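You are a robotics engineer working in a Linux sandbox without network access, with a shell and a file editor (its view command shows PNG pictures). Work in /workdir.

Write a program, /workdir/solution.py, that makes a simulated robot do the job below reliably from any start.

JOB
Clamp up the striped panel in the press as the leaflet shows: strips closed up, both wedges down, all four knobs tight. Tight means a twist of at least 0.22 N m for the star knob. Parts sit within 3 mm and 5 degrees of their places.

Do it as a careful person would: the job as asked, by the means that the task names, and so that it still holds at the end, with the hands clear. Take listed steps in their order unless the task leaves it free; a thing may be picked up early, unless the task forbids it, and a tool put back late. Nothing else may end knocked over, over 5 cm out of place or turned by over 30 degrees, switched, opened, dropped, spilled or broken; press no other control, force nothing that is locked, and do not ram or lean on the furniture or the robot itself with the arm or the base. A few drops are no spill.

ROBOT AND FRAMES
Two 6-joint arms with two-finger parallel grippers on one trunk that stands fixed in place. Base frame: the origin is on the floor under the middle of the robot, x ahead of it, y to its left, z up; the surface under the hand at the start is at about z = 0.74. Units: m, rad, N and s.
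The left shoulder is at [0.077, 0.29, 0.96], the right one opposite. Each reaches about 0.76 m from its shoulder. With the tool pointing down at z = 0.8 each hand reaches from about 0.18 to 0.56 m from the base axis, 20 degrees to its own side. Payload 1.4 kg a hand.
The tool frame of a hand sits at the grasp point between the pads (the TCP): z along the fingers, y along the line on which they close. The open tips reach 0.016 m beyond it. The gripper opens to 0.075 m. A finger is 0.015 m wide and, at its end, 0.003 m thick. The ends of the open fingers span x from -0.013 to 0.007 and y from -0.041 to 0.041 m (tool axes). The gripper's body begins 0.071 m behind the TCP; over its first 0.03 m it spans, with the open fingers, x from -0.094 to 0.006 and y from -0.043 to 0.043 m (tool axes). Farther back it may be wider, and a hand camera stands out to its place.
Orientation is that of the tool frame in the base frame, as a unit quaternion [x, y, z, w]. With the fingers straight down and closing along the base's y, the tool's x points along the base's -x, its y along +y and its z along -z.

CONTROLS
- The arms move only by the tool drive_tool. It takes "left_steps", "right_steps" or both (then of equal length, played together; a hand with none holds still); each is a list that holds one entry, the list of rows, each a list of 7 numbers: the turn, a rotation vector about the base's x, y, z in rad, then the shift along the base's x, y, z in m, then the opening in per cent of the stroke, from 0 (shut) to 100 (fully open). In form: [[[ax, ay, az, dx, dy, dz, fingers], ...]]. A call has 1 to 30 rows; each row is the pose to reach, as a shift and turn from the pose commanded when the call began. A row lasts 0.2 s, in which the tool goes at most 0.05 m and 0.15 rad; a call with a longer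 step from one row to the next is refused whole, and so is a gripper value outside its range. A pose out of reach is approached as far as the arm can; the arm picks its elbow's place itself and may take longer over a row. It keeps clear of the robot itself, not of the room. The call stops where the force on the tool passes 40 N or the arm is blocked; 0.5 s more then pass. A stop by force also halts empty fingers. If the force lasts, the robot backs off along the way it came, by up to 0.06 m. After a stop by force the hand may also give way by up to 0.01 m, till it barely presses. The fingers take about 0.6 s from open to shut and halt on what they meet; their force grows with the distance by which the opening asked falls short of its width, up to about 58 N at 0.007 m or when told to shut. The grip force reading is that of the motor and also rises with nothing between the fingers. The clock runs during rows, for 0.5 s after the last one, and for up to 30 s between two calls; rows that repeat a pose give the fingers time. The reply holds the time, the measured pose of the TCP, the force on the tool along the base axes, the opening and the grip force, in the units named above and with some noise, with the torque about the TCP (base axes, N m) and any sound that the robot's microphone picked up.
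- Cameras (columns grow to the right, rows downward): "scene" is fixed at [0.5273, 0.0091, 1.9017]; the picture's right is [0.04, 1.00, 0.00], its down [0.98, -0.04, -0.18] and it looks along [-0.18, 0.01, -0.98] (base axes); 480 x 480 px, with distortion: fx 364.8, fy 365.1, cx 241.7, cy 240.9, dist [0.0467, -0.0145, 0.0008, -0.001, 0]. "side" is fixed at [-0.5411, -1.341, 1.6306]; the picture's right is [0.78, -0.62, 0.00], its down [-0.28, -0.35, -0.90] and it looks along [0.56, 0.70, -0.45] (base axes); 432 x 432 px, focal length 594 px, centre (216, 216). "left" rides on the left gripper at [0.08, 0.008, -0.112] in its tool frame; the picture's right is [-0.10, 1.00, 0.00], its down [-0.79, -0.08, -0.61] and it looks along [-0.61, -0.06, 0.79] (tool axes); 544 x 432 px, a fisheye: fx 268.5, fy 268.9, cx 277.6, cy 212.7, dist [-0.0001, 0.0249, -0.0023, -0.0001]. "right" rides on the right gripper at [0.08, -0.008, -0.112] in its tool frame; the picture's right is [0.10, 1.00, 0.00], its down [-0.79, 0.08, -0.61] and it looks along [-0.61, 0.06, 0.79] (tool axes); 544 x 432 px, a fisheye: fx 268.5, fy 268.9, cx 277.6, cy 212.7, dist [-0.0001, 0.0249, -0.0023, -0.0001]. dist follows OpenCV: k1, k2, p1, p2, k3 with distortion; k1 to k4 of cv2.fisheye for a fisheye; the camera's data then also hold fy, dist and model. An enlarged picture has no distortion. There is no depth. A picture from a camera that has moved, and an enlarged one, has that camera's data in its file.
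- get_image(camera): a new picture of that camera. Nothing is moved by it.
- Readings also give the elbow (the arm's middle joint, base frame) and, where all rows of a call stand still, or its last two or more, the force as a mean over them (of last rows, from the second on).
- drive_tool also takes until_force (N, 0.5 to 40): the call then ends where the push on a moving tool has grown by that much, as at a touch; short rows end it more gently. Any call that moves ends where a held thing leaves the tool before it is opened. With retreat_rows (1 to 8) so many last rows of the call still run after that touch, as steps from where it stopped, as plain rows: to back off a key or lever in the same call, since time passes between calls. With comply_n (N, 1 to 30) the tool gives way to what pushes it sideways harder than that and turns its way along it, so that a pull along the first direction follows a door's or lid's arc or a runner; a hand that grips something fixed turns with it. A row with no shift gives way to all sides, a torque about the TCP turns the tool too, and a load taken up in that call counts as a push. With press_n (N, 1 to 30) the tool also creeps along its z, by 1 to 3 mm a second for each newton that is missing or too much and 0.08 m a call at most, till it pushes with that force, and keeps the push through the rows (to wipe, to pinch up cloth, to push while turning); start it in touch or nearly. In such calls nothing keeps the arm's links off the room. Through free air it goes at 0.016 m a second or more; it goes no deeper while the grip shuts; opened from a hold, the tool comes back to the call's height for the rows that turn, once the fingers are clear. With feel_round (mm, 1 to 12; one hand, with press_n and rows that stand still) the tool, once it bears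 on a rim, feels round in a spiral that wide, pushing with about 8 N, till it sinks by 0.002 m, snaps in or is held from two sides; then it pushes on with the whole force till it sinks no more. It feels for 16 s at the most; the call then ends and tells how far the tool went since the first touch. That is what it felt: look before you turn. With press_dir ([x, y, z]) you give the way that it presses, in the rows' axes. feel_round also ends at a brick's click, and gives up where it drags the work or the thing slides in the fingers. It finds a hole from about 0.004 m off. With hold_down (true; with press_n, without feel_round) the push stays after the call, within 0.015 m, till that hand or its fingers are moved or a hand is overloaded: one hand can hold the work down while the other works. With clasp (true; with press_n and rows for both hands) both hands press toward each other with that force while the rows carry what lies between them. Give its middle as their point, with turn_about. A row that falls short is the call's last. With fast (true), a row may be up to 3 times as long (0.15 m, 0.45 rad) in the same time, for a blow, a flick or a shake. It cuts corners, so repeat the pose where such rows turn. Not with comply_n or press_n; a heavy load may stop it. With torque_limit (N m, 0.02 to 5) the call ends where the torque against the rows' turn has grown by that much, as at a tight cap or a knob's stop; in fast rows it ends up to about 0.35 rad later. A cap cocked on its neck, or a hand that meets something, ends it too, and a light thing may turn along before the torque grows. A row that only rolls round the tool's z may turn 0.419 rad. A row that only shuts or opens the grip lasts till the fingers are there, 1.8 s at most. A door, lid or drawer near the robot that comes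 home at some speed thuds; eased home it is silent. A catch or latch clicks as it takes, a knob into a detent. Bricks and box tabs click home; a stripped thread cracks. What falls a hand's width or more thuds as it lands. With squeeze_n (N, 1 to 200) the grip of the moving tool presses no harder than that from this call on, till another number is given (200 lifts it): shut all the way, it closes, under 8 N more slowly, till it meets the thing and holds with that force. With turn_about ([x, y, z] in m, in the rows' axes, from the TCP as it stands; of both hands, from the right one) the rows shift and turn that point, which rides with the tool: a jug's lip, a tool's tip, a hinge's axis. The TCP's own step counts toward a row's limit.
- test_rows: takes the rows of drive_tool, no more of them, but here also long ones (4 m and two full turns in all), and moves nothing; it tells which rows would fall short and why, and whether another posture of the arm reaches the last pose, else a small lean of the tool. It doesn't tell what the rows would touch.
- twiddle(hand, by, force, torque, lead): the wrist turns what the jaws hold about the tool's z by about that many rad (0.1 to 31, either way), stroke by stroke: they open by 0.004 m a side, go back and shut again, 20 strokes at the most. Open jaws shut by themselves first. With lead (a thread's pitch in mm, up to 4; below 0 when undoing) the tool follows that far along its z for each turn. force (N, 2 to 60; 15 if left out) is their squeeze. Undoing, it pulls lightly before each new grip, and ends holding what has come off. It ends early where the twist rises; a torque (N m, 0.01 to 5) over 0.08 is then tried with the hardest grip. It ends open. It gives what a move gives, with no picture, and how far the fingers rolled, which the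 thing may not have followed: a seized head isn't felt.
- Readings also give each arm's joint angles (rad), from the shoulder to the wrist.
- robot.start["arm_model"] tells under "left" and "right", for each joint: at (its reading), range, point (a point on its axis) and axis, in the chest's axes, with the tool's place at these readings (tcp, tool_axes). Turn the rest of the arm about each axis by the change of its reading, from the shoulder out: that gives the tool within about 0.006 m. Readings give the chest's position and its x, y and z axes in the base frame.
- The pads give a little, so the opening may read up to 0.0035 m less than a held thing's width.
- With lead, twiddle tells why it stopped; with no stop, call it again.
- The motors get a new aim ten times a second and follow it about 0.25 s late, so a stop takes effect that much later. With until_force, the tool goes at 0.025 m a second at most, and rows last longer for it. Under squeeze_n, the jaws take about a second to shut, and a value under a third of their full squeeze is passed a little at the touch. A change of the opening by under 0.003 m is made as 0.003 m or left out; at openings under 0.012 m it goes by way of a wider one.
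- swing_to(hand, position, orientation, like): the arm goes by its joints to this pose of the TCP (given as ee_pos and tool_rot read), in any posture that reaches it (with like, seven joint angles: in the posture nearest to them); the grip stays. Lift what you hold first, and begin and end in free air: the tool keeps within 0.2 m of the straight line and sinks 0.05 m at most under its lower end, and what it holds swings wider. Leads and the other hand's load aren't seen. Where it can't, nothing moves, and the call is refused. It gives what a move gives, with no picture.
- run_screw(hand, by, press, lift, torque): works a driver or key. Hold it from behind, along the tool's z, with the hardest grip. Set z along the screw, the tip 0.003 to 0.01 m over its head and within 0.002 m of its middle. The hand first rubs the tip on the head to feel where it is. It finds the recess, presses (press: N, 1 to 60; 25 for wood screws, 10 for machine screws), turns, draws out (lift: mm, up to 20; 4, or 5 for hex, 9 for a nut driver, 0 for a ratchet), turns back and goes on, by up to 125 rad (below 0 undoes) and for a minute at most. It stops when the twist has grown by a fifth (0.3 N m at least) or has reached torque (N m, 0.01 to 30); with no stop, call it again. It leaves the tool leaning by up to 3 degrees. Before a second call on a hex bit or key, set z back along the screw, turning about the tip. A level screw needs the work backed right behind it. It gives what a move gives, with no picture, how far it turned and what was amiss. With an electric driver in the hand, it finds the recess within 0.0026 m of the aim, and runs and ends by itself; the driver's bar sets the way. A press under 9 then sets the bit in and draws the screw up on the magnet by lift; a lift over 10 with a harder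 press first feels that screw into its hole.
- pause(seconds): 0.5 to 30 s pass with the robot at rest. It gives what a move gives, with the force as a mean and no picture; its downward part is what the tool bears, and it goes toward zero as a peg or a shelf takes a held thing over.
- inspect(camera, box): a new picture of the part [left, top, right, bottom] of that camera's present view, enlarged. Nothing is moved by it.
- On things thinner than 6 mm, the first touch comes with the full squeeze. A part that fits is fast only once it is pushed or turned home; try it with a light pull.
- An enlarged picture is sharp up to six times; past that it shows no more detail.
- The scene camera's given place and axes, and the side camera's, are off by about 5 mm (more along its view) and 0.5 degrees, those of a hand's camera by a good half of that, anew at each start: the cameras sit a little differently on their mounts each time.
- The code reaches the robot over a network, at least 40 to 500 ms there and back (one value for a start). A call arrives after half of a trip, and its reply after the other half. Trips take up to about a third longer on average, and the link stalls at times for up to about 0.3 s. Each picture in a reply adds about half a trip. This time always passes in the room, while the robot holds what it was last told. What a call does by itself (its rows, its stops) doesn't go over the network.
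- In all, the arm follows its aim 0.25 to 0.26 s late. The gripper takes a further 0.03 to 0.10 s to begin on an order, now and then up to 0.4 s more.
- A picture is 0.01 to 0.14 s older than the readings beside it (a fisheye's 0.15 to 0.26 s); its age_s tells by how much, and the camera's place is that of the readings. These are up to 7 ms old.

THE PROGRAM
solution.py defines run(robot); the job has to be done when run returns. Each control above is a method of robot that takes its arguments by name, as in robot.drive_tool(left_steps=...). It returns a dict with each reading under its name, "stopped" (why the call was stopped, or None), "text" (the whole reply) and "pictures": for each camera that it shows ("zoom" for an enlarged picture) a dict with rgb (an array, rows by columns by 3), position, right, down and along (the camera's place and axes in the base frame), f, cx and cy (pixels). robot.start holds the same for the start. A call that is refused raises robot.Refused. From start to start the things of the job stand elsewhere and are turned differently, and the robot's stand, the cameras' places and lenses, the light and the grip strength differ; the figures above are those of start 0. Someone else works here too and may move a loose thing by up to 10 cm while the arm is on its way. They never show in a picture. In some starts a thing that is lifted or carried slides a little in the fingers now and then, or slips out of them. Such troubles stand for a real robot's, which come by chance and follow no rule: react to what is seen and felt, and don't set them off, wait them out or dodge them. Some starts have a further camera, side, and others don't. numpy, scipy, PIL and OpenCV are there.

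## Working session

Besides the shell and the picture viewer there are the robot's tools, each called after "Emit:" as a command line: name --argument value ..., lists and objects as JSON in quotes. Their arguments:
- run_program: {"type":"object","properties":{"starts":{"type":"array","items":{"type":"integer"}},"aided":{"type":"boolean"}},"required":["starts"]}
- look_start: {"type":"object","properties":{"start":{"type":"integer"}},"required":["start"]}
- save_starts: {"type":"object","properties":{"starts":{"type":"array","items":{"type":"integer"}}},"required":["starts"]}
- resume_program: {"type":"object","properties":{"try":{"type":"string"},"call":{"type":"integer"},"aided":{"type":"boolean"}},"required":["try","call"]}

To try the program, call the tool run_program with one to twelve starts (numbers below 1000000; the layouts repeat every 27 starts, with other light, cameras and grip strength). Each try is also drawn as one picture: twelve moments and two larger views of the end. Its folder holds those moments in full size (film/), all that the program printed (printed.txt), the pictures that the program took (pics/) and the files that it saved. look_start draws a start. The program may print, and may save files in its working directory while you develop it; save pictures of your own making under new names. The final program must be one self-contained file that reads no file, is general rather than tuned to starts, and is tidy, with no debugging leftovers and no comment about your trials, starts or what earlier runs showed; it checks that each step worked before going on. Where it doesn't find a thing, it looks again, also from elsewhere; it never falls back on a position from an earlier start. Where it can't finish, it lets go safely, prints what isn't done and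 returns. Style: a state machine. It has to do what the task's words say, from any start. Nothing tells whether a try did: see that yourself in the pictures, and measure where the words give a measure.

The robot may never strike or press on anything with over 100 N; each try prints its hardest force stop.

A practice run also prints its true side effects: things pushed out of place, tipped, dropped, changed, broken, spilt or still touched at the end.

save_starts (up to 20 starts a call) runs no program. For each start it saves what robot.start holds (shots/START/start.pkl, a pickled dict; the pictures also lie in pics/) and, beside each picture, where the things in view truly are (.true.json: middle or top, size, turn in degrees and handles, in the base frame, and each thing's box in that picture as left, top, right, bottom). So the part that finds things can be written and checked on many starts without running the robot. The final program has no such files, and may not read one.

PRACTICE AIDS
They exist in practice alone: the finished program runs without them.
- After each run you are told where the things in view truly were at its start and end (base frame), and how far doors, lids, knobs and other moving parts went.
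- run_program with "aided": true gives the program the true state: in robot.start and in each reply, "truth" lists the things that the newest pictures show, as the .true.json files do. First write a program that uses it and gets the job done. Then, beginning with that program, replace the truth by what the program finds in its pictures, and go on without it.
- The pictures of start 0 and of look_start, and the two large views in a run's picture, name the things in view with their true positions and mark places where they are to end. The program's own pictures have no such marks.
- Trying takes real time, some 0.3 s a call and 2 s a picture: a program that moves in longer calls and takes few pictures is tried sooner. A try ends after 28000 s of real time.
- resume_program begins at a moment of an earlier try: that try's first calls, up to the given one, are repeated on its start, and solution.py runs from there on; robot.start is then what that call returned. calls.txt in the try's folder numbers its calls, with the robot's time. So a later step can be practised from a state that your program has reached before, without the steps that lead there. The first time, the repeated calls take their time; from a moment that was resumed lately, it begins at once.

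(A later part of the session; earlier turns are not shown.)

```bash
cd /workdir; cat solution.py; cat src/f_cell.py
```

```text
import sys; sys.path.insert(0,'/workdir/frozen'); import core; sys.path.insert(0,'/workdir')
from dev import *
def run(robot):
    job=Job(Counted(robot)); job.on_survey(); job.on_calibrate(); job.on_calibrate()
    for h in job.hands: job.retire(h)
    T=[p for k,p in true_things(job.robot.get_image(camera='scene')['truth']) if k=='wedge']
    for wedge in job.spare('wedge'):
        t=min(T,key=lambda p:np.linalg.norm(p.p-wedge.pose.p)); yaw=t.yaw+np.pi/2
        note('W',wedge.pose.p,'survey off',round(np.degrees(wrap(wedge.pose.yaw-yaw))))
        n=0; y0=wedge.pose.yaw
        for aside,k in product((0,0.35,-0.35),range(4)):
            heading=y0+np.pi/4+k*np.pi/2+aside
            st=((h,Pose(wedge.middle,tool_axes(heading,lean))@Pose((-0.024,0,-0.07)),lean) for lean in (0.45,0.6,0.3,0.72,0.84) for h in job.handiest())
            h,tool,lean=next(((h,tool,l) for h,tool,l in st if job.reaches(h,tool) and job.clearance(tool,STROKE)>0.012),(None,None,None))
            if h is None: continue
            h.opening=STROKE
            try:
                job.travel(h,tool); wedge.examined=True
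                m,items=job.look(h,{wedge:lying(0.003,0.1)},h.box_round(wedge.middle,150))
            except Trouble as e: note('W  trouble',e); continue
            it=items[wedge]; out=[]
            for views in (m.views,m.views[:1]):
                m.views=views
                R=m.rivals(it,[it.pose@Pose.flat(0,0,0,k*np.pi/2) for k in range(4)],lying(0.003,0.1))
                R.sort(key=lambda r:round(wrap(r.pose.yaw-yaw)/(np.pi/2))%4)
                out.append([(round(r.agree,2),round(r.firm,2),round(r.seen)) for r in R])
            note('W  view',h.name,lean,aside,DEV.n,json.dumps(out))
            n+=1
            if n==3: break
    for h in job.hands: job.retire(h)


# ---------------------------------------------------------------- picking and carrying

PAD = np.array([0, 0, 0.008])
LEANS = (0.15, 0.3, 0.0, 0.45, -0.15, 0.6, 0.72, -0.3, 0.84, 0.93, 0.99, 1.05, 1.11, 1.15, 1.19, 1.22)
BACK_LEANS = (-0.45, -0.6)
TILTS = (0, 0.14, -0.14, 0.28, -0.28, 0.42, -0.42)
KNOB_WIDTH, PINCH, EMPTY = 0.035, 0.023, 0.012
MEASURED = {"press", *WEIGHT}
SLIP = loose([0.002, 0.0005, 0.002], [0.02, 0.04, 0.012])
# How much wider than the thing the fingers open, the gap that the hand keeps from all else, and what that costs.
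TAKING = [(0.016, 0.003, 0), (0.011, 0.0025, 2.5), (0.008, 0.0012, 4)]
BRUSHING = [(0.008, -0.0006, 8), (0.008, -0.002, 30)]
LEAVING = [(0.007, 0.002, 0), (0.003, 0.001, 2)]
# By how much a new grip has to be handier at the goal for it to be worth setting the thing down on the way.
DETOUR = 4
CLOSE = [190, 90, 370, 270]
# How a long part may lie on top of another thing: its turn, and the height of its lowest point.
ASLANT = [(0 * X, STRIP_HEIGHT)] + [(way * turn, 0) for turn in (0.45 * X, 0.07 * Y, 0.15 * Y, 0.25 * Y) for way in (1, -1)]
# A long part that is rolled this far off its edge falls flat.
TIPPING = 0.87


def likeness(kind, rest):
    """How many turns about the vertical leave the part alike."""
    return 1 if rest.tilt > 0 else {"knob": 24, "wedge": 1, "wide ash": 1}.get(kind, 2)


def pad_pose(point, heading, lean):
    """The tool's pose that puts the middle of the fingertips at the point."""
    R = tool_axes(heading, lean)
    return Pose(point - R @ PAD, R)


class Grip:
    """A way to hold a thing in that rest: the tool's poses in its frame, one for each turn that leaves the thing alike.

    A rough grip serves only to bring the thing to a handier spot.
    """

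    def __init__(self, kind, rest, point, heading, lean, cost, rough=False):
        self.tools = [rest.inv @ turn @ pad_pose(np.array(point), heading, lean) for turn in all_round((0, 0, 0), [Pose()], likeness(kind, rest))]
        self.cost, self.rough = cost + 0.5 * (LEANS + BACK_LEANS).index(lean), rough
        self.lean = lean  #D
        self.width = KNOB_WIDTH if kind == "knob" and rest.tilt == 0 else np.ptp(SHAPES[kind].corners @ self.tools[0].R[:, 1])


def upright_grips(kind):
    def short(by, heading, height):
        return -by * np.cos(heading), -by * np.sin(heading), height

    if kind == "knob":
        holds = [((0, 0, 0.0145), 0, 0), (short(0.003, 0, 0.017), 0, 10, True), (short(0.006, 0, 0.018), 0, 20, True)]
    elif kind == "wedge":
        holds = [((0, 0, 0.042), k * np.pi / 2, 9 * (k % 2)) for k in range(4)]
        holds += [(short(by, heading, height), heading, cost + 20 * abs(wrap(heading, np.pi / 2)), True) for heading in np.arange(64) * np.pi / 32
                  for by, height, cost in ((0, 0.043, 12), (0.004, 0.043, 16), (0.008, 0.044, 20), (0, 0.048, 28), (0.006, 0.048, 30), (0.009, 0.049, 36))]
    else:
        end, headings = SHAPES[kind].high[0], (0, np.pi)[:3 - likeness(kind, Pose())]
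        holds = [(short(end - by, heading, 0.012), heading, cost) for heading in headings for by, cost in ((0.087, 0), (0.069, 1.5), (0.051, 4))]
        holds += [(short(by * end, heading, height), heading, 10 + 8 * abs(by) + cost, True)
                  for heading in headings for by in (0.9, 0.75, 0, -0.3, -0.6, -0.75, -0.9) for height, cost in ((0.012, 0), (0.018, 8))]
    return [Grip(kind, Pose(), point, heading, lean, *terms) for point, heading, *terms in holds for lean in LEANS]


def edge_grips(kind, rest):
    """A long part on its edge is held by its top, which leaves room to lean it over."""
    end, top = SHAPES[kind].high[:2] * [1, 2]
    return [Grip(kind, rest, (by * end, 0, top - 0.003), heading, lean, 8 * by ** 2 + 10 * rough, rough)
            for heading in (0, np.pi) for by in np.arange(-3, 4) * 0.3 for lean in LEANS[:8] for rough in (False, True)]


def toppled_grips(kind, rest):
    """A grip is rough unless its jaws close along the line that the part has tipped over and its lean allows tipping it back."""
    grips = [Grip(kind, rest, (0, 0, height), way * np.pi / 2, lean, 5, True) for way, lean, height in product((1, -1), LEANS, (0.014, 0.019))]
    for cost, height in enumerate((0.0155,) if kind == "knob" else (0.039, 0.0225, 0.006)):
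        point = rest(height * Z)
        for way, lean, above in product((1, -1), LEANS + BACK_LEANS, (0, 0.004)):
            rough = not min(BACK_LEANS) <= lean + way * min(rest.tilt, np.pi / 2) <= max(LEANS)
            grips.append(Grip(kind, rest, (*point[:2], max(point[2], 0.012) + above), np.arccos(way), lean, cost + 500 * above, rough))
    return grips


def grips_for(kind, rest):
    grips = upright_grips(kind) if rest.tilt == 0 else toppled_grips(kind, rest) if kind in TOPPLED else edge_grips(kind, rest)
    return sorted(grips, key=lambda grip: grip.cost)


GRIPS = {kind: {rest: grips_for(kind, rest) for rest in RESTS[kind]} for kind in WEIGHT}


class Hold:
    """A grip as a hand can apply it to a thing at one pose: the tool's pose on the thing, and the one it comes in with."""

    def __init__(self, hand, grip, pose, tool, taking, opening, cost):
        self.hand, self.grip, self.pose, self.tool, self.taking, self.opening = hand, grip, pose, tool, taking, opening
        self.cost, self.total = cost, cost + grip.cost


class Cell:
    """The bench with what is known to be on it, and the two hands that work there."""

    def __init__(self, robot):
        self.robot = robot
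        self.hands = [Hand(robot, name) for name in SIDE]
        self.survey, self.things, self.press, self.wary = Survey(robot), [], None, True

    def lying_about(self):
        return [thing for thing in self.things if all(thing is not hand.held for hand in self.hands)]

    # ---- looking through a hand

    def look(self, hand, doubts=None, zoom=None, strict=True):
        """Match a picture from the hand to the things; correct their places, the grasp and the arm's errors.

        The things named in the doubts, and the held one, are searched for more widely if they fit poorly.
        A picture that fits poorly as a whole corrects nothing; in a strict look the held thing has to be seen.
        """
        hand.settle()
        views = [hand.picture()] + ([hand.picture(zoom)] if zoom else [])
        camera, spread = hand.camera_spread()
        tool, doubts = hand.tool, dict(doubts or {})
        items = {thing: Item(thing.shape, thing.pose, doubts.get(thing, thing.doubt), measured=thing.kind in MEASURED)
                 for thing in self.lying_about() if np.linalg.norm(thing.middle - camera.p) < 0.28 + thing.shape.radius}
        if hand.held:
            pose = tool @ hand.grasp
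            slip = np.block([[tool.R, skew(tool(PAD) - pose.p) @ tool.R], [np.zeros((3, 3)), tool.R]])
            doubts[hand.held] = slip @ hand.slip
            items[hand.held] = Item(hand.held.shape, pose, doubts[hand.held], rides=True)
        fingers = Item(hand_shape(hand.width), tool, rides=True, measured=False)
        match = Match(views, camera, spread, [*items.values(), fingers]).search()
        for thing, doubt in doubts.items():
            if items[thing].seen > 10:
                self.reconsider(match, thing, items[thing], doubt)
        note("look", hand.name, "agree", match.agree, "cam", camera.twist_to(match.camera) * 1e3, [(t.kind, round(i.seen), round(float(i.agree), 2), round(float(i.firm), 2)) for t, i in items.items() if i.seen > 10])  #D
        DEV.show(match)  #D
        fits = sum(item.seen * (item.agree - 0.45) for item in items.values() if not item.rides and item.seen > 10) >= 0
        if fits:
            hand.learn(match)
        for thing, item in items.items():
            item.found = item.seen > 10 and item.agree > 0.45 and (fits or item.rides)
            if item.found and item.rides:
                note("  grasp change", hand.grasp.twist_to(tool.inv @ item.pose) * 1e3)  #D
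                hand.grasp = tool.inv @ item.pose
            elif item.found and (thing in doubts or not thing.settled):
                thing.pose, thing.sighted = item.pose, thing.sighted or item.seen > 50
        if hand.held and (hand.width < EMPTY or strict and not (fits and items[hand.held].found)):
            raise Trouble(f"the {hand.held.kind} is not seen in the fingers")
        return match, items

    def reconsider(self, match, thing, item, doubt):
        """Try other poses for a thing that fits poorly or may have fallen: farther off, in another rest, or aslant."""
        margin = 0.03 if thing.toppled else 0.12
        if thing.kind in TOPPLED and not thing.examined:
            if thing.kind == "wedge" and not thing.toppled:
                match.retry(item, [item.pose @ Pose.flat(0, 0, 0, k * np.pi / 2) for k in (1, 2, 3)], doubt * 0.5)
            if thing.toppled or item.quality < 0.6:
                note("  any rest", thing.kind, item.agree, item.firm)  #D
                match.retry(item, all_round(thing.place, RESTS[thing.kind]), lying(0.004, 0.25), margin)
        if item.agree < 0.55 or item.firm < 0.25 and not (item.rides and thing.kind == "wedge"):
            note("  retry", thing.kind, item.agree, item.firm)  #D
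            widest = doubt[:, np.linalg.norm(doubt[:3], axis=0).argmax()]
            match.retry(item, [item.start.nudged(k * widest) for k in (0, -2, 2)], doubt * (5 if item.rides else 2))
        if thing.kind not in TOPPLED and not item.rides and np.abs(self.press.pose.inv(thing.middle)[:2]).max() > 0.1:
            level = Pose.flat(*thing.middle[:2], BENCH, thing.pose.yaw)
            if thing.toppled or item.quality < 0.6:
                note("  on edge?", thing.kind, item.agree, item.firm)  #D
                match.retry(item, [level @ rest for rest in RESTS[thing.kind]], lying(0.005, 0.02), margin)
                note("   ->", item.agree, item.firm, item.pose.tilt)  #D
            if item.quality < 0.55:
                spread = np.kron(np.eye(2), level.R) @ loose(0.004, [0.15, 0.03, 0.02])
                match.retry(item, [level @ grounded(thing.shape, rot(turn)).shifted(up * Z) for turn, up in ASLANT], spread, 0.15)
                note("   aslant ->", item.agree, item.firm, level.twist_to(item.pose) * 1e3)  #D

    def measure(self, hand, thing, doubt, zoom=None):
        """Look for the thing through the hand and correct its pose."""
        match, items = self.look(hand, {thing: doubt}, zoom)
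        thing.misses = 0 if items[thing].found else thing.misses + 1
        if thing.misses:
            raise Trouble(f"the {thing.kind} is not where it was expected")
        return match, items

    def view(self, place, height):
        """Bring a hand with open fingers to where its camera looks down on the place; gives that hand, if one can."""
        for lean, back in ((0.15, 0), (0.45, 0.02), (0.72, 0.05), (0.93, 0.08), (1.05, 0.12)):
            for hand, aside in product(sorted(self.hands, key=lambda hand: -hand.side * place[1]), (0, 0.4, -0.4)):
                heading = bearing(hand.side, place) + aside
                tool = pad_pose(place + height * Z - back * rot(heading * Z)[:, 0], heading, lean)
                if self.reaches(hand, tool) and self.clearance(tool, STROKE) > 0.015:
                    hand.opening = STROKE
                    self.travel(hand, tool)
                    return hand
        return None

    def sight(self, thing, doubt):
        """Examine a thing from above, where nothing hides it."""
        hand = self.view(thing.place, 0.11)
        if hand is None:
            thing.misses += 1
            raise Trouble(f"no hand can look at a {thing.kind}")
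        self.measure(hand, thing, lying(doubt, 0.003 / thing.shape.radius), hand.box_round(thing.middle, 150))
        thing.examined = True

    def search(self, kind, near):
        """Look over the bench through the hands, from that point outward, for a part that the scene camera misses."""
        shape, places = SHAPES[kind], self.press.pose(np.array([[x, y, 0] for x in (-0.1, 0.1) for y in np.arange(-0.48, 0.5, 0.16)]))
        for place in sorted(places, key=lambda place: np.linalg.norm(place - near)):
            hand = self.view(place, 0.17)
            if hand is None:
                continue
            match, items = self.look(hand)
            rivals, known = [], [thing for thing in self.things if thing.kind != "stranger"]
            covers = [items[thing] for thing in known if thing in items] + match.items[-1:]
            for level in (0, RUNNER_TOP, PANEL_TOP):
                points = place + grid(0.13, 0.1, 0.003) + level * Z
                inside, borne = (np.any([thing.holds(points + h * Z) for thing in known], 0) for h in (0.005, -0.005))
                shifts = points[~inside & (borne | (level == 0))] - place
                for rest in RESTS[kind] if len(shifts) else ():
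                    pose = sweep(match.views[0], match.camera, shape, all_round(place, [rest], int(1000 * shape.radius)), shifts)
                    for slide in [0] if kind in TOPPLED else np.arange(-4, 5) * 0.01:
                        rivals.append(Item(shape, pose @ Pose(slide * X), lying(0.003, 0.003 / shape.radius)))
                        others = [Item(item.shape, item.frame @ item.local, measured=False) for item in covers]
< truncated lines 254-382 >
...ld.total)[:most]
        return holds

    def plan(self, things, goals):
        """The next carry (thing, hold, hold at its end) toward one of the goals: straight there, or to a spot for a new grip."""
        grips = GRIPS[things[0].kind][things[0].rest]
        ends = [end for hand in self.hands for grip in grips if not grip.rough
                and (end := next(filter(None, (self.find_hold(hand, things[0], goal, grip, False) for goal in goals)), None))]

        def best(thing, pose, ends):
            """The cheapest (cost, hold, end) that takes the thing at the pose with the hand and grip of one of the ends."""
            found = (np.inf, None, None)
            for end in sorted(ends, key=lambda end: end.total):
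                if end.total < found[0] and (hold := self.find_hold(end.hand, thing, pose, end.grip, True)):
                    found = min(found, (end.total + hold.cost, hold, end), key=lambda e: e[0])
            return found

        (_, hold, end), thing = min(((best(thing, thing.pose, ends), thing) for thing in things), key=lambda e: e[0][0])
        handy = DETOUR + min((other.total for other in ends), default=0)
        if hold and end.total < handy:
            return thing, hold, end
        options = [(hold.cost + 2 * (end.total - DETOUR), 0, thing, hold, end)] if hold else []
        for thing in things:
            holds, found = self.best_holds(thing), 0
            for spot in self.free_spots(thing, thing.rest) if holds else ():
                first = next(((hold, end) for hold in holds if (end := self.find_hold(hold.hand, thing, spot, hold.grip, False))), None)
                onward = best(thing, spot, ends)[0] if first else np.inf
                if onward < np.inf:
                    hold, end = first
                    cost = hold.total + end.cost + 2 * onward + 10 * np.linalg.norm(spot.p - thing.pose.p)
                    options.append((cost, len(options), thing, hold, end))
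                    if (found := found + (onward < handy)) == 6:
                        break
        return min(options)[2:] if options else None

    def free_spots(self, thing, rest):
        """Poses in that rest on the bench: the roomy ones, nearest first, and then tight ones where the thing is now."""
        others = [other for other in self.lying_about() if other is not thing]
        places = sorted((np.array([x, y, BENCH]) for x in np.arange(0.27, 0.63, 0.05) for y in np.arange(-0.45, 0.46, 0.05)),
                        key=lambda place: np.linalg.norm(place - thing.pose.p) + 0.7 * np.linalg.norm(place - self.press.pose.p))
        yaws = np.arange(0, 2 * np.pi / likeness(thing.kind, rest) - 0.01, np.pi / 4)
        here = Pose.flat(*thing.middle[:2], BENCH, (thing.pose @ thing.rest.inv).yaw)
        shifts = sorted(product(np.arange(-3, 4) * 0.05, np.arange(-4, 5) * 0.012, [0]), key=np.linalg.norm)
        for level, room in [(Pose.flat(*place, yaw), 0.025) for place in places for yaw in yaws] + [(here @ Pose(d), 0.008) for d in shifts]:
            spot = level @ rest
            corners = spot(thing.shape.corners)
            if (depth_in(corners, self.survey.mat).min() > 0.02 and corners[:, 0].min() > 0.2
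                    and all(other.gap(thing.shape, spot, room) >= room for other in others)):
                yield spot

    def pick(self, thing, hold):
        """Look at the thing from just above and take it; false if it lies otherwise than the hold was planned for."""
        hand, planned, rest, blind = hold.hand, thing.pose, thing.rest, hold.grip.rough and thing.kind in TOPPLED
        hand.opening = hold.opening
        self.travel(hand, (planned @ hold.taking).shifted(0.035 * Z))
        _, items = self.look(hand) if blind else self.measure(hand, thing, lying(0.003, 0.002 / thing.shape.radius))
        thing.examined = True
        if thing.rest is not rest:
            return False
        if thing.kind == "knob" and not thing.toppled:
            back = Pose(R=thing.pose.R.T @ planned.R)
            hold.tool, hold.taking, planned = back @ hold.tool, back @ hold.taking, planned @ back.inv
        note("pick", thing.kind, "seen off", planned.twist_to(thing.pose) * 1e3, round(items[thing].quality, 2))  #D
        tool = thing.pose @ hold.taking
        for other, item in items.items():
            odd = item.quality < 0.48 if other is thing and not blind else item.seen > 60 and item.agree < 0.25
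            if self.wary and odd and other.gap(hand_shape(hand.width), tool, 0.08) < 0.08:
                self.wary = False
                raise Trouble(f"a {other.kind} has been moved")
        change, reached = planned.twist_to(thing.pose), all(hand.solve(tool.shifted(h * Z), -0.01) is not None for h in (0, 0.02))
        if np.linalg.norm(change[:3]) > 0.005 or np.linalg.norm(change[3:]) > 0.3 or not reached:
            return False
        hand.move(tool.shifted(0.02 * Z), tool.shifted(0.008 * Z))
        hand.arrive(tool, tool.shifted(0.008 * Z))
        hand.set_opening(0)
        note("gripped", thing.kind, hand.width, hold.grip.width, "off", tool.inv(hand.tool.p) * 1e3)  #D
        if abs(hand.width - hold.grip.width + 0.0015) > (0.012 if hold.grip.rough or thing.toppled else 0.0035):
            raise Trouble(f"the fingers missed the {thing.kind}")
        grasp = hand.tool.inv @ thing.pose
        hand.held, hand.grasp = thing, Pose(grasp.p * [1, 0, 1] + hold.tool.inv.p * Y, hold.tool.inv.R)
        hand.slip = np.c_[SLIP, np.r_[0, 0, 0, 0.2 * hold.tool.R[2]]] if blind or thing.kind == "knob" else SLIP
        self.wary, thing.settled = True, False
        self.rise(hand, 0.025)
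        if self.look(hand, zoom=CLOSE if thing.kind in TOPPLED else None, strict=False)[1][thing].agree > 0.7:
            hand.slip = 0.4 * hand.slip
        return True

    def release(self, hand, spare=0.010):
        hand.held.pose = hand.tool @ hand.grasp
        hand.held = None
        hand.set_opening(hand.width + spare)

    def hover(self, hand, pose, zoom=None):
        """Bring the held thing to the pose and see how it lies in the fingers; go on until the two agree."""
        thing = hand.held
        for _ in range(4):
            self.travel(hand, pose @ hand.grasp.inv)
            if not self.look(hand, zoom=zoom, strict=False)[1][thing].found:
                self.rise(hand, 0.02)
                self.look(hand, zoom=zoom)
            elif np.linalg.norm((hand.tool @ hand.grasp)(thing.shape.corners) - pose(thing.shape.corners), axis=1).max() < 0.008:
                return
        raise Trouble(f"the {thing.kind} does not come to lie over its place")

    def set_down(self, hand, spot):
        """Set the held thing on the bench; from under one that leans there, the lower finger is drawn out sideways."""
        def level(pose):
            return spot.nudged(spot.twist_to(pose) * [1, 1, 0, 0, 0, 1])

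        thing = hand.held
        self.travel(hand, spot.shifted(0.015 * Z) @ hand.grasp.inv)
        self.look(hand, zoom=CLOSE if thing.kind in TOPPLED else None, strict=False)
        aim = level(hand.tool @ hand.grasp)
        hand.move(*[aim.shifted(h * Z) @ hand.grasp.inv for h in (0.008, -0.001)], step=0.004, learn=0)
        self.release(hand, 0.02 if thing.kind in TOPPLED else 0.01)
        thing.pose, thing.sighted, thing.examined = level(thing.pose), False, False
        if thing.kind not in TOPPLED and (spot @ thing.rest.inv).tilt > 0.5:
            hand.move(hand.tool.shifted(0.022 * spot.R[:, 1]), step=0.005, learn=0)
            thing.pose, thing.groove_known = Pose.flat(*(thing.middle + 0.008 * spot.R[:, 1])[:2], BENCH, thing.pose.yaw), False
        self.rise(hand, 0.035)

    def put_aside(self, hand):
        """Stand the held thing on the nearest free spot that the hand can reach with it."""
        thing = hand.held
        thing.pose = hand.tool @ hand.grasp
        for spot in self.free_spots(thing, thing.rest):
            for place in (spot @ turn for turn in all_round((0, 0, 0), [Pose()], likeness(thing.kind, thing.rest))):
                tool = place @ hand.grasp.inv
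                if hand.solve(tool, 0.15) is not None and self.reaches(hand, tool) and self.clearance(tool.shifted(0.005 * Z), hand.width + 0.012) > 0.002:
                    return self.set_down(hand, place)
        drop = next(h for h in np.arange(0, 0.5, 0.002) if self.clearance(hand.tool.shifted(-h * Z), hand.width, thing, hand.grasp) < 0.001)
        hand.move(hand.tool.shifted(-drop * Z), learn=0)
        self.release(hand)

    def find_groove(self, strip):
        """Look at a long side of a wide ash strip, and turn its frame so that the groove lies at -y."""
        along = np.arange(-0.11, 0.11, 0.002)
        for offset, side in ((0.15, 1), (0.15, -1), (0.09, 1), (0.09, -1), (0.22, 1), (0.22, -1)):
            face = np.array([[(x, side * strip.shape.high[1], z) for x in along] for z in (0.0035, 0.0075, 0.009, 0.0105, 0.0148)])
            point = strip.pose((0, side * offset, 0.075))
            stands = ((hand, pad_pose(point + 0.03 * unit((point - shoulder(hand.side)) * [1, 1, 0]), heading, lean))
                      for lean in (0.15, 0.45, 0.72) for hand in sorted(self.hands, key=lambda hand: -hand.side * point[1])
                      for heading in wrap(strip.pose.yaw, np.pi) + np.array([0, np.pi]))
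            hand, tool = next(((hand, tool) for hand, tool in stands
                               if self.reaches(hand, tool) and self.clearance(tool, STROKE) > 0.015), (None, None))
            if hand is None:
                continue
            hand.opening = STROKE
            self.travel(hand, tool)
            match, items = self.measure(hand, strip, lying(0.003, 0.02), hand.box_round(strip.middle, 200))
            if strip.toppled:
                return
            shade = match.brightness(items[strip].local(face))
            shade = shade[:, ~np.isnan(shade).any(0)]
            note("GROOVE", side, offset, shade.shape[1], np.median(shade, 1) if shade.size else None, np.degrees(strip.pose.yaw), strip.pose.p)  #D
            if shade.shape[1] > 30:
                groove = np.median(shade[1:4].min(0) / shade[[0, 4]].mean(0))
                note("  ratio", groove)  #D
                if not 0.85 < groove < 0.9:
                    if (groove < 0.85) == (side > 0):
                        strip.pose = strip.pose @ Pose.flat(0, 0, 0, np.pi)
                    strip.groove_known = True
                    return
        raise Trouble("the groove of a wide ash strip cannot be seen")

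    def draw_in(self, knob):
        """With the hand on its side, pinch the near rim of a knob that stands too far off for a grip, and draw it nearer."""
        hand = min(self.hands, key=lambda hand: np.linalg.norm(knob.pose.p - shoulder(hand.side)))

        def pinch(aside, lean, roll):
            """The tool's pose with its lower finger under the star, and the level way in which it points."""
            heading = bearing(hand.side, knob.pose.p) + aside
            R, ahead = tool_axes(heading, lean) @ rot(roll * Z), rot(heading * Z)[:, 0]
            return Pose(knob.pose(0.016 * Z) - 0.008 * ahead - 0.016 * R[:, 2], R), ahead

        def fits(tool, ahead):
            way = [tool.shifted(-back * ahead) for back in (0, 0.03, 0.06, 0.09)]
            return all(self.reaches(hand, tool) and self.clearance(tool, PINCH, ignore=[knob]) > 0.001 for tool in way)

        stand = next((stand for stand in product((0, 0.2, -0.2, 0.4, -0.4), (1.2, 1.1), (np.pi / 2, -np.pi / 2)) if fits(*pinch(*stand))), None)
        if stand is None:
            raise Trouble("a knob is out of reach")
        (tool, ahead), hand.opening = pinch(*stand), PINCH
        note("DRAW", stand, hand.solve(tool))  #D
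        self.travel(hand, tool.shifted(0.015 * Z - 0.03 * ahead))
        for above in (0.004, 0.001):
            self.measure(hand, knob, lying(0.002, 0.1), hand.box_round(knob.middle, 180))
            tool, ahead = pinch(*stand)
            hand.move(tool.shifted(above * Z - 0.018 * ahead), step=0.004)
        hand.arrive(tool, tool.shifted(above * Z - 0.018 * ahead))
        hand.set_opening(0)
        note("pinched", hand.width, tool.inv(hand.tool.p) * 1e3)  #D
        self.look(hand, zoom=CLOSE)  #D
        if hand.width > 0.005:
            hand.move(tool.shifted(0.006 * Z - 0.01 * ahead), tool.shifted(0.006 * Z - 0.055 * ahead), tool.shifted(-0.06 * ahead), learn=0)
            knob.pose = knob.pose.shifted(-0.06 * ahead)
        hand.set_opening(PINCH)
        self.look(hand, zoom=CLOSE)  #D
        hand.move(hand.tool.shifted(0.002 * Z - 0.03 * ahead))
        knob.sighted = knob.examined = False
        self.sight(knob, 0.005)

    def next_carry(self, things, goal):
        """A carry toward the goal for one of the things, or else one that helps a toppled thing up."""
        standing = [thing for thing in things if not thing.toppled]
        carry = self.plan(standing, [goal]) if standing else None
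        thing = next((thing for thing in things if thing.toppled), None)
        if carry or thing is None:
            return carry
        turns = [-min(thing.rest.tilt, np.pi / 2) * Y] if thing.kind in TOPPLED else [TIPPING * X, -TIPPING * X]
        return self.plan([thing], [spot for turn in turns for spot in self.free_spots(thing, grounded(thing.shape, rot(turn) @ thing.rest.R))])

    def fetch(self, things, goal):
        """Take one of the things so that it can go to the goal; gives the hand and the thing's pose there."""
        for _ in range(12):
            for thing in things:
                if thing.kind == "wide ash" and not thing.groove_known and not thing.toppled:
                    self.find_groove(thing)
            carry = self.next_carry(things, goal)
            thing, hold, end = carry or (things[0], None, None)
            if not thing.examined and (carry is None or hold.grip.rough or thing.toppled):
                self.sight(thing, 0.003)
            elif carry is None and thing.kind == "knob" and not thing.toppled:
                self.draw_in(thing)
            elif carry is None:
                break
            else:
                note("FETCH", thing.kind, hold.hand.name, "lean", hold.grip.lean, "rough" * hold.grip.rough, "cost", hold.cost, end.cost, thing.pose.p, round(thing.rest.tilt, 1), "direct" if end.pose is goal else (end.pose.p, round(end.pose.tilt, 1)))  #D
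                if self.pick(thing, hold):
                    hand, there, things = hold.hand, end.pose @ end.tool @ hold.tool.inv, [thing]
                    if hand.solve(there @ hand.grasp.inv, -0.04) is None:
                        self.put_aside(hand)
                    elif end.pose is goal:
                        return hand, there
                    else:
                        self.set_down(hand, there)
        raise Trouble(f"no way to bring a {things[0].kind} to its place")
```

```bash
cd /workdir; sed -n 250,385p src/f_cell.py
```

```text
        bodies = self.bodies(tool, width, held, grasp)
        things = [thing for thing in self.lying_about() if thing is not held and thing not in ignore]
        gaps = [thing.gap(shape, pose, beyond) for shape, pose in bodies for thing in things]
        return min([beyond] + gaps + [pose(shape.corners)[:, 2].min() - BENCH for shape, pose in bodies])

    def raised(self, hand, pose, height):
        """The pose lifted by the height, and drawn toward the shoulder if the arm needs that."""
        inward = unit((shoulder(hand.side) - pose.p) * [1, 1, 0])
        for back in (0, 0.1, 0.3, 0.6, 1.0):
            above = pose.shifted(height * (Z + back * inward))
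            if hand.solve(above, -0.02) is not None:
                return above
        return None

    def route(self, hand, goal):
        """Joint angles up, across and down to the goal: well clear of everything, but for its two ends."""
        start, width = hand.tool, hand.width if hand.held else hand.opening

        def gaps(q):
            return self.clearance(hand.tool_at(q), width, hand.held, hand.grasp), hand.trunk_gap(q, hand.held, hand.grasp)

        def safe(q):
            tool = hand.tool_at(q)
            away = min(np.linalg.norm((tool.p - end.p)[:2]) + 0.1 * np.linalg.norm(end.twist_to(tool)[3:]) for end in (start, goal))
            lowest = min(pose(shape.corners)[:, 2].min() for shape, pose in self.bodies(tool, width, hand.held, hand.grasp))
            gap, trunk = gaps(q)
            return gap >= min(0.018, needed + 0.15 * away) and trunk >= needed and lowest - BENCH >= min(0.052, away)

        needed = min(0.012, 0.7 * min(gaps(hand.solve(goal, -0.04))))
        least = min(0.001, min(gaps(hand.q)) - 0.001)
        for height in (0, 0.03, 0.06, 0.09, 0.12, 0.16, 0.2, 0.25):
            level = min(start.p[2], goal.p[2]) + height
            over_start = self.raised(hand, start, max(level - start.p[2], 0))
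            over_goal = self.raised(hand, goal, max(level - goal.p[2], 0.012))
            if over_start is None or over_goal is None:
                continue
            up, down = hand.line(start, [over_start], 0.025), hand.line(over_goal, [goal], 0.012)
            if up is None or down is None:
                continue
            a, b = up[-1], hand.solve(over_goal, -0.04)
            n = int(max(np.abs(b - a).max() / 0.11, np.linalg.norm(over_goal.p - over_start.p) / 0.03)) + 1
            across = [a + (b - a) * k / (2 * n) for k in range(2 * n + 1)]
            if all(map(safe, across)) and all(min(gaps(q)) > least for q in up[1:] + down):
                return up + across[2::2] + down
        raise Trouble(f"no clear way for the {hand.name} arm")

    def travel(self, hand, goal):
        for other in self.hands:
            if other is not hand:
                self.retire(other)
        if hand.solve(goal, -0.04) is None:
            raise Trouble(f"the {hand.name} arm cannot reach")
        hand.follow(self.route(hand, goal))
        if np.linalg.norm(hand.tool.p - goal.p) > 0.015:
            note("ANCHOR")  #D
            hand.anchor(forward(hand.side, hand.aim))

    def rise(self, hand, height, **options):
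        above = self.raised(hand, hand.tool, height)
        if above is not None and height > 0:
            hand.move(above, **{"step": 0.012, **options})

    def retire(self, hand):
        """Lift the hand clear of everything and park it."""
        if not hand.parked:
            try:
                hand.follow(self.route(hand, hand.tool_at(inverse(hand.side, hand.rest))))
            except Trouble:
                self.rise(hand, BENCH + 0.17 - hand.tool.p[2], step=0.03)
            hand.park()

    # ---- grasping

    def reaches(self, hand, tool):
        """Whether the hand can come straight down to this pose."""
        low = hand.solve(tool, 0.02)
        high = None if low is None else hand.solve(tool.shifted(0.035 * Z), 0.0)
        return high is not None and min(hand.trunk_gap(low), hand.trunk_gap(high)) > 0.004

    def find_hold(self, hand, thing, pose, grip, taking):
        """The handiest way for the hand to take the thing at that pose with this grip, or to leave it there."""
        fits = LEAVING if not taking else TAKING + BRUSHING if grip.rough else TAKING
        for tilt in TILTS[:7 if grip.rough else 5] if taking and thing.kind not in TOPPLED else (0,):
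            tilted = [tool.nudged(np.r_[0.014 * abs(tilt) * Z, tilt * np.cross(tool.R[:, 1], Z)], tool(PAD)) for tool in grip.tools]
            rooms = [joint_room(hand.solve(pose @ tool)) for tool in tilted]
            for k in np.argsort(rooms)[::-1]:
                tool = pose @ tilted[k]
                if rooms[k] > 0.02 and self.reaches(hand, tool):
                    for spare, margin, cost in fits:
                        if all(self.clearance(tool.shifted(h * Z), grip.width + spare, ignore=[thing], beyond=0.004) > margin for h in (0, 0.02)):
                            bend = hand.solve(tool)[2]
                            stretch = max(1.2 - bend, 0) * (2 if taking else 10) + 15 * max(STRETCHED - bend, 0)
                            cost += 40 * abs(tilt) + 12 * max(0.3 - rooms[k], 0) + stretch
                            return Hold(hand, grip, pose, grip.tools[k], tilted[k], grip.width + spare, cost)
        return None

    def best_holds(self, thing, most=12):
        holds = []
        for grip, hand in product(GRIPS[thing.kind][thing.rest], self.hands):
            if len(holds) == most and grip.cost + 1 > holds[-1].total:
                break
            if hold := self.find_hold(hand, thing, thing.pose, grip, True):
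                holds = sorted(holds + [hold], key=lambda hold: hold.total)[:most]
        return holds

    def plan(self, things, goals):
        """The next carry (thing, hold, hold at its end) toward one of the goals: straight there, or to a spot for a new grip."""
        grips = GRIPS[things[0].kind][things[0].rest]
        ends = [end for hand in self.hands for grip in grips if not grip.rough
                and (end := next(filter(None, (self.find_hold(hand, things[0], goal, grip, False) for goal in goals)), None))]

        def best(thing, pose, ends):
            """The cheapest (cost, hold, end) that takes the thing at the pose with the hand and grip of one of the ends."""
            found = (np.inf, None, None)
            for end in sorted(ends, key=lambda end: end.total):
                if end.total < found[0] and (hold := self.find_hold(end.hand, thing, pose, end.grip, True)):
                    found = min(found, (end.total + hold.cost, hold, end), key=lambda e: e[0])
            return found

        (_, hold, end), thing = min(((best(thing, thing.pose, ends), thing) for thing in things), key=lambda e: e[0][0])
        handy = DETOUR + min((other.total for other in ends), default=0)
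        if hold and end.total < handy:
            return thing, hold, end
        options = [(hold.cost + 2 * (end.total - DETOUR), 0, thing, hold, end)] if hold else []
        for thing in things:
            holds, found = self.best_holds(thing), 0
            for spot in self.free_spots(thing, thing.rest) if holds else ():
                first = next(((hold, end) for hold in holds if (end := self.find_hold(hold.hand, thing, spot, hold.grip, False))), None)
                onward = best(thing, spot, ends)[0] if first else np.inf
                if onward < np.inf:
                    hold, end = first
                    cost = hold.total + end.cost + 2 * onward + 10 * np.linalg.norm(spot.p - thing.pose.p)
                    options.append((cost, len(options), thing, hold, end))
                    if (found := found + (onward < handy)) == 6:
                        break
        return min(options)[2:] if options else None
```

```bash
cd /workdir; cat src/c_fit.py; cat src/k_run.py
```

```text
# ---------------------------------------------------------------- matching shapes to pictures

FIXED = np.zeros((6, 0))
RANDOM = np.random.default_rng(1)


def lying(shift, turn):
    """The spread of a thing that may slide and turn on a level surface."""
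    return np.diag([shift, shift, 0, 0, 0, turn])[:, [0, 1, 5]]


def loose(shift, turn):
    return np.diag(np.r_[np.broadcast_to(shift, 3), np.broadcast_to(turn, 3)])


class Item:
    """A shape in a match. The spread's columns are its one-sigma twists; a rider moves with the camera.

    A match tells how much of its edges is in view (seen), which share of that meets an edge in the
    picture (agree), and that share for the edges that fix its least certain motion (firm).
    """

    def __init__(self, shape, pose, spread=FIXED, rides=False, measured=True, outline=False):
        self.shape, self.start, self.pose, self.spread = shape, pose, pose, spread
        self.rides, self.measured, self.outline = rides, measured, outline
        self.seen, self.agree, self.firm, self.found = 0, 0.0, 0.0, False

    @property
    def quality(self):
        return (self.agree + self.firm) / 2 if self.spread.size else self.agree


class Match:
    """Finds the camera's and the items' poses at which the items' edges meet those in the pictures."""

    def __init__(self, views, camera, spread, items):
        self.views, self.start, self.camera, self.spread, self.items = views, camera, camera, spread, items
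        ends = np.cumsum([spread.shape[1]] + [item.spread.shape[1] for item in items])
        self.own = slice(0, ends[0])
        for item, a, b in zip(items, ends, ends[1:]):
            item.own = slice(a, b)
        self.z = np.zeros(ends[-1])
        self.cov = np.eye(ends[-1])
        self.score = self.agree = 0.0
        self._place(self.z)
        self._sample()

    def _place(self, z):
        self.z = z
        self.camera = self.start.nudged(self.spread @ z[self.own])
        for item in self.items:
            item.pose = item.start.nudged(item.spread @ z[item.own])
            item.frame = self.start if item.rides else self.camera
            item.local = item.frame.inv @ item.pose

    def _sample(self):
        """Choose the edge points that are in view, each in the sharpest picture that shows it."""
        self.groups = []
        eyes = [item.local.inv for item in self.items]
        for item, eye in zip(self.items, eyes):
            if not item.measured:
                continue
            P, T = item.shape.edges(eye.p)
            C = item.local(P)
            which = np.full(len(P), -1)
            for k, view in sorted(enumerate(self.views), key=lambda e: e[1].focal[0]):
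                which[view.shows(C)] = k
            keep = np.flatnonzero(which >= 0)
            for other, inward in zip(self.items, eyes):
                if len(keep) and not item.outline:
                    keep = keep[~other.shape.hides(inward(C[keep]), inward.p)]
            for k, view in enumerate(self.views):
                mine = keep[which[keep] == k]
                if len(mine):
                    length = np.linalg.norm(view.pixels(item.local(P[mine] + 1e-3 * T[mine])) - view.pixels(C[mine]), axis=1)
                    self.groups.append((item, view, P[mine], T[mine], np.clip(length * 1.5, 0, 1)))

    def _project(self):
        """For each picture: the points' pixels, normals, weights, items and their motion per variable."""
        out = {}
        for item, view, P, T, weight in self.groups:
            C = item.local(P)
            uv, G = view.pixels(C), view.gradient(C)
            tangent = unit(np.einsum("nij,nj->ni", G, T @ item.local.R.T) + 1e-9)
            G = G @ item.frame.R.T
            J = np.zeros((len(P), 2, len(self.z)))
            lever = P @ item.pose.R.T
            J[..., item.own] = np.concatenate([G, np.cross(lever[:, None], G)], 2) @ item.spread
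            if not item.rides:
                lever = lever + item.pose.p - self.camera.p
                J[..., self.own] = -np.concatenate([G, np.cross(lever[:, None], G)], 2) @ self.spread
            owner = np.full(len(P), self.items.index(item))
            out.setdefault(view, []).append((uv, np.c_[-tangent[:, 1], tangent[:, 0]], weight, owner, J))
        return [(view, *(np.concatenate(x) for x in zip(*parts))) for view, parts in out.items()]

    def search(self, tries=3, crowd=1200):
        """Anneal a crowd of guesses on the edge maps, then refine the best distinct ones."""
        total = sum(len(group[2]) for group in self.groups)
        if total < 12:
            return self.refine()
        parts = []
        for view, uv, normal, weight, _, J in self._project():
            pick = RANDOM.random(len(uv)) < weight * 350 / total
            facing = np.round(np.arctan2(normal[pick, 1], normal[pick, 0]) * 8 / np.pi).astype(int) % 8
            parts.append((view, np.float32(uv[pick]), facing, np.float32(J[pick])))
        motion = np.concatenate([J.reshape(-1, len(self.z)) for *_, J in parts])
        _, size, axes = np.linalg.svd(motion / np.sqrt(max(len(motion), 1) / 2), full_matrices=False)
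        axes, size = axes[size > 1.0], size[size > 1.0]
        if not len(size):
            return self.refine()
        parts = [(view, uv, facing, J @ np.float32(axes.T)) for view, uv, facing, J in parts]

        def cost(guesses, blur):
            misses = []
            for view, uv, facing, J in parts:
                at = (uv[..., None] + J @ np.float32(guesses.T) + 0.5).astype(np.int32)
                x, y = np.clip(at[:, 0], 0, view.size[0] - 1), np.clip(at[:, 1], 0, view.size[1] - 1)
                misses.append(np.minimum(view.edge_maps[facing[:, None], y, x] / blur, 1))
            return np.concatenate(misses).mean(0) + 0.004 * (guesses ** 2).sum(1)

        guesses = RANDOM.normal(size=(2 * crowd, len(size))) * 1.2
        guesses[0] = 0
        for blur in np.geomspace(np.clip(size[0] * 0.6, 3, 14), 2.5, 6):
            best = guesses[np.argsort(cost(guesses, blur))[:crowd // 12]]
            step = np.minimum(blur * 0.45 / size, 0.6)
            guesses = np.r_[best, np.repeat(best, 11, 0) + RANDOM.normal(size=(11 * len(best), len(size))) * step]
        guesses = guesses[np.argsort(cost(guesses, 2.5))]
        results = []
        for _ in range(tries):
            if len(guesses):
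                self._place(guesses[0] @ axes)
                self.refine((5, 3, 2))
                results.append((self.score, self.z))
                guesses = guesses[np.linalg.norm((guesses - guesses[0]) * size, axis=1) > 4]
        self._place(max(results, key=lambda r: r[0])[1])
        return self.refine((3, 2, 2))

    def brightness(self, C):
        """The pictures' brightness at points in the camera's frame, or NaN where they are hidden."""
        points, shade = C.reshape(-1, 3), np.full(C.shape[:-1], np.nan).ravel()
        hidden = np.any([item.shape.hides(item.local.inv(points), item.local.inv.p) for item in self.items], 0)
        for view in self.views:
            uv, shown = np.float32(view.pixels(points)), view.shows(points) & ~hidden
            shade[shown] = cv2.remap(np.float32(view.rgb).mean(2), uv[:, :1], uv[:, 1:], cv2.INTER_LINEAR)[shown, 0]
        return shade.reshape(C.shape[:-1])

    def rivals(self, item, starts, spread):
        """Search for one item alone, from each of the starts."""
        others = [Item(other.shape, item.frame @ other.local, measured=False) for other in self.items if other is not item]
        return [Match(self.views, item.frame, FIXED, [Item(item.shape, start, spread)] + others).search(3, 720).items[0] for start in starts]

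    def retry(self, item, starts, spread, margin=0.03):
        """Keep the rival of the item that fits better than it by the margin."""
        best = max(self.rivals(item, starts, spread), key=lambda rival: rival.quality * min(2 * rival.seen / item.seen, 1))
        if best.quality > item.quality + margin and best.agree > item.agree + margin and 2 * best.seen > item.seen:
            item.start, self.z[item.own] = best.pose, 0
            self._place(self.z)
            self.refine()

    def refine(self, reaches=(5, 3, 2, 2)):
        """Robust least squares on the colour steps found across the edges."""
        self._sample()
        for item in self.items:
            item.seen, item.agree, item.firm = 0, 0.0, 0.0
        if not self.groups:
            return self
        for reach in reaches:
            rows = [(np.einsum("ni,nik->nk", normal, J), weight, owner, *view.edge_peaks(uv, normal, reach))
                    for view, uv, normal, weight, owner, J in self._project()]
            A, weight, owner, offset, strength = (np.concatenate(x) for x in zip(*rows))
            trust = np.minimum(strength / 10, 1) * (strength / np.maximum(strength[:, :1], 1e-6)) ** 0.5
            step = np.zeros(len(self.z))
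            for width in np.geomspace(reach / 2, max(reach / 5, 0.5), 4):
                miss = offset - (A @ step)[:, None]
                pull = trust / (1 + (miss / width) ** 2) ** 2
                nearest = pull.argmax(1)[:, None]
                w = np.take_along_axis(pull, nearest, 1)[:, 0] * weight / max(width, 1.2) ** 2
                information = (A.T * w) @ A + np.eye(len(step))
                step = np.linalg.solve(information, A.T @ (w * np.take_along_axis(offset, nearest, 1)[:, 0]) - self.z)
            self._place(self.z + step)
        hit = ((np.abs(offset - (A @ step)[:, None]) < 1.0) & (strength > 3)).any(1) * weight
        for k, item in enumerate(self.items):
            item.seen = weight[owner == k].sum()
            item.agree = hit[owner == k].sum() / max(item.seen, 1)
            mine = A[owner == k, item.own]
            if mine.size:
                whole, met = ((mine.T * w[owner == k]) @ mine + np.eye(mine.shape[1]) for w in (weight, hit))
                item.firm = np.linalg.eigvals(np.linalg.solve(whole, met)).real.min()
        self.cov = np.linalg.inv(information)
        self.agree = hit.sum() / max(weight.sum(), 1)
        self.score = self.agree - 0.002 * self.z @ self.z
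        return self


# ---------------------------------------------------------------- the state machine

class State(Enum):
    SURVEY = auto()
    CALIBRATE = auto()
    SEARCH = auto()
    LAY_STRIP = auto()
    CLOSE_STRIP = auto()
    SET_WEDGE = auto()
    DRIVE_WEDGES = auto()
    SET_BAR = auto()
    START_KNOB = auto()
    RUN_DOWN = auto()
    TIGHTEN = auto()
    CHECK = auto()
    RECOVER = auto()
    GIVE_UP = auto()
    END = auto()


STUDS = [np.array([e * STUD_X, s * STUD_Y, 0]) for e in (1, -1) for s in (-1, 1)]
ORDER = [kind for kind, _, _ in PANEL] + ["wedge"] * 2 + ["bar"] * 2 + ["knob"] * 4
# After so many troubles in a row the job is given up; after so many misses a part counts as lost.
PATIENCE, LOST = 10, 2


class Job(Press):
    def __init__(self, robot):
        super().__init__(robot)
        self.uncalibrated, self.closed, self.driven, self.tight = list(self.hands), 0, False, []
        self.troubles, self.last_seen = [], {}

    def steps_left(self):
        """The states whose work is not yet done, in their order, each with what is lacking."""
        strips, knobs = len(self.in_press("ash") + self.in_press("walnut")), self.in_press("knob")
        steps = [(self.uncalibrated, State.CALIBRATE, "finding the hands"),
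                 (self.closed < strips, State.CLOSE_STRIP, "closing up the strips"),
                 (len(knobs) < 4 and not self.spare(ORDER[len(self.placed)]), State.SEARCH, "finding the next part"),
                 (strips < len(PANEL), State.LAY_STRIP, "laying the strips"),
                 (len(self.in_press("wedge")) < 2, State.SET_WEDGE, "setting the wedges"),
                 (not self.driven, State.DRIVE_WEDGES, "pushing the wedges down"),
                 (len(self.in_press("bar")) < 2, State.SET_BAR, "laying the bars"),
                 (len(knobs) < 4, State.START_KNOB, "putting on the knobs"),
                 (any(knob.turned < FREE_RUN and knob.twist < TIGHT for knob in knobs), State.RUN_DOWN, "running the knobs down"),
                 (len(self.tight) < 8, State.TIGHTEN, "tightening the knobs"),
                 (True, State.CHECK, "the last check")]
        return {state: work for due, state, work in steps if due}

    def on_survey(self):
        for hand in self.hands:
            if self.press is None:
                hand.park()
            self.retire(hand)
        if self.press is None:
            self.press = self.survey.find_press()
        else:
            self.survey.photograph(self.press)
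        loose_before = [thing for thing in self.things if thing.weight and thing not in self.placed]
        self.survey.doubted += [thing.place for thing in loose_before if thing.misses or thing.examined]
        kept = self.placed + [thing for thing in loose_before if thing.off_bench and thing.misses < LOST]
        self.things = [self.press] + kept + self.survey.find_loose(self.press, kept)
        for thing in loose_before:
            if all(other.kind != thing.kind or np.linalg.norm(other.place - thing.place) > 0.02 for other in self.things):
                self.last_seen[thing.kind] = thing.place
        note("SURVEY", [(t.kind, round(getattr(t, "quality", 0), 1)) for t in self.things if t not in kept])  #D
        note("MISSING", [kind for kind in COUNT if sum(thing.kind == kind for thing in self.things) < COUNT[kind]], "TOPPLED" * any(t.weight and t.toppled for t in self.things))  #D

    def on_search(self):
        """Look again for the part that is needed next: from above, and then through the hands."""
        kind = ORDER[len(self.placed)]
        self.on_survey()
        if not self.spare(kind):
            self.search(kind, self.last_seen.get(kind, self.press.pose.p))

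    def on_calibrate(self):
        self.calibrate(self.uncalibrated[0])
        self.uncalibrated.pop(0)

    def on_lay_strip(self):
        self.lay_strip(self.closed)

    def on_close_strip(self):
        if not self.close_strip(self.closed):
            self.placed.pop()
            raise Trouble("a strip does not close up")
        self.closed += 1

    def on_set_wedge(self):
        self.set_wedge((-1, 1)[len(self.in_press("wedge"))])

    def on_drive_wedges(self):
        for height in (0.005, 0.001):
            for wedge in self.in_press("wedge"):
                if self.wedge_height(wedge) > height:
                    self.tap_wedge(wedge, height)
        self.settle_panel()
        self.driven = True

    def on_set_bar(self):
        self.set_bar((-1, 1)[len(self.in_press("bar"))])

    def on_start_knob(self):
        self.start_knob(STUDS[len(self.in_press("knob"))])

    def on_run_down(self):
        self.screw(next(knob for knob in self.in_press("knob")[::-1] if knob.turned < FREE_RUN and knob.twist < TIGHT), FREE_RUN)

    def on_tighten(self):
        """Go round the knobs twice, since each one shifts the load on its partner."""
        knob = self.in_press("knob")[len(self.tight) % 4]
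        if not self.screw(knob):
            raise Trouble("a knob does not get tight")
        self.tight.append(knob)

    def on_check(self):
        off = self.misplaced()
        for hand in self.hands:
            self.retire(hand)
        twists = ", ".join(f"{knob.twist:.2f}" for knob in self.in_press("knob"))
        print("not done: out of place is a " + " and a ".join(off) if off else f"done: strips closed up, wedges down, knobs tight at {twists} N m")
        return State.END

    def let_go(self):
        """Put down what is still held, and free the fingers."""
        for hand in self.hands:
            if hand.held and hand.width > EMPTY:
                self.rise(hand, BENCH + 0.12 - hand.tool.p[2])
                self.put_aside(hand)
            if hand.held:
                hand.held.misses, hand.held = LOST, None
            if hand.opening < hand.width:
                hand.set_opening(hand.width + 0.012)

    def on_recover(self):
        print(f"recovering: {self.troubles[-1]}")
        self.let_go()
        return State.SURVEY

    def on_give_up(self):
        print(f"not done: {', '.join(self.steps_left().values())} ({self.troubles[-1]})")
        self.let_go()
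        for hand in self.hands:
            self.retire(hand)
        return State.END

    def run(self, state=State.SURVEY):
        while state is not State.END:
            note("STATE", state.name, getattr(self.robot, "n", 0), getattr(self.robot, "last", {}).get("clock"))  #D
            DEV.hook(self, state)  #D
            try:
                before, after = state, getattr(self, "on_" + state.name.lower())()
                state = after or next(iter(self.steps_left()))
                if before not in (State.SURVEY, State.SEARCH, State.RECOVER):
                    self.troubles = []
            except Trouble as trouble:
                note("TROUBLE", trouble)  #D
                self.troubles.append(trouble)
                if state is State.GIVE_UP:
                    return
                state = State.RECOVER if len(self.troubles) < PATIENCE else State.GIVE_UP


def run(robot):
    Job(robot).run()
```

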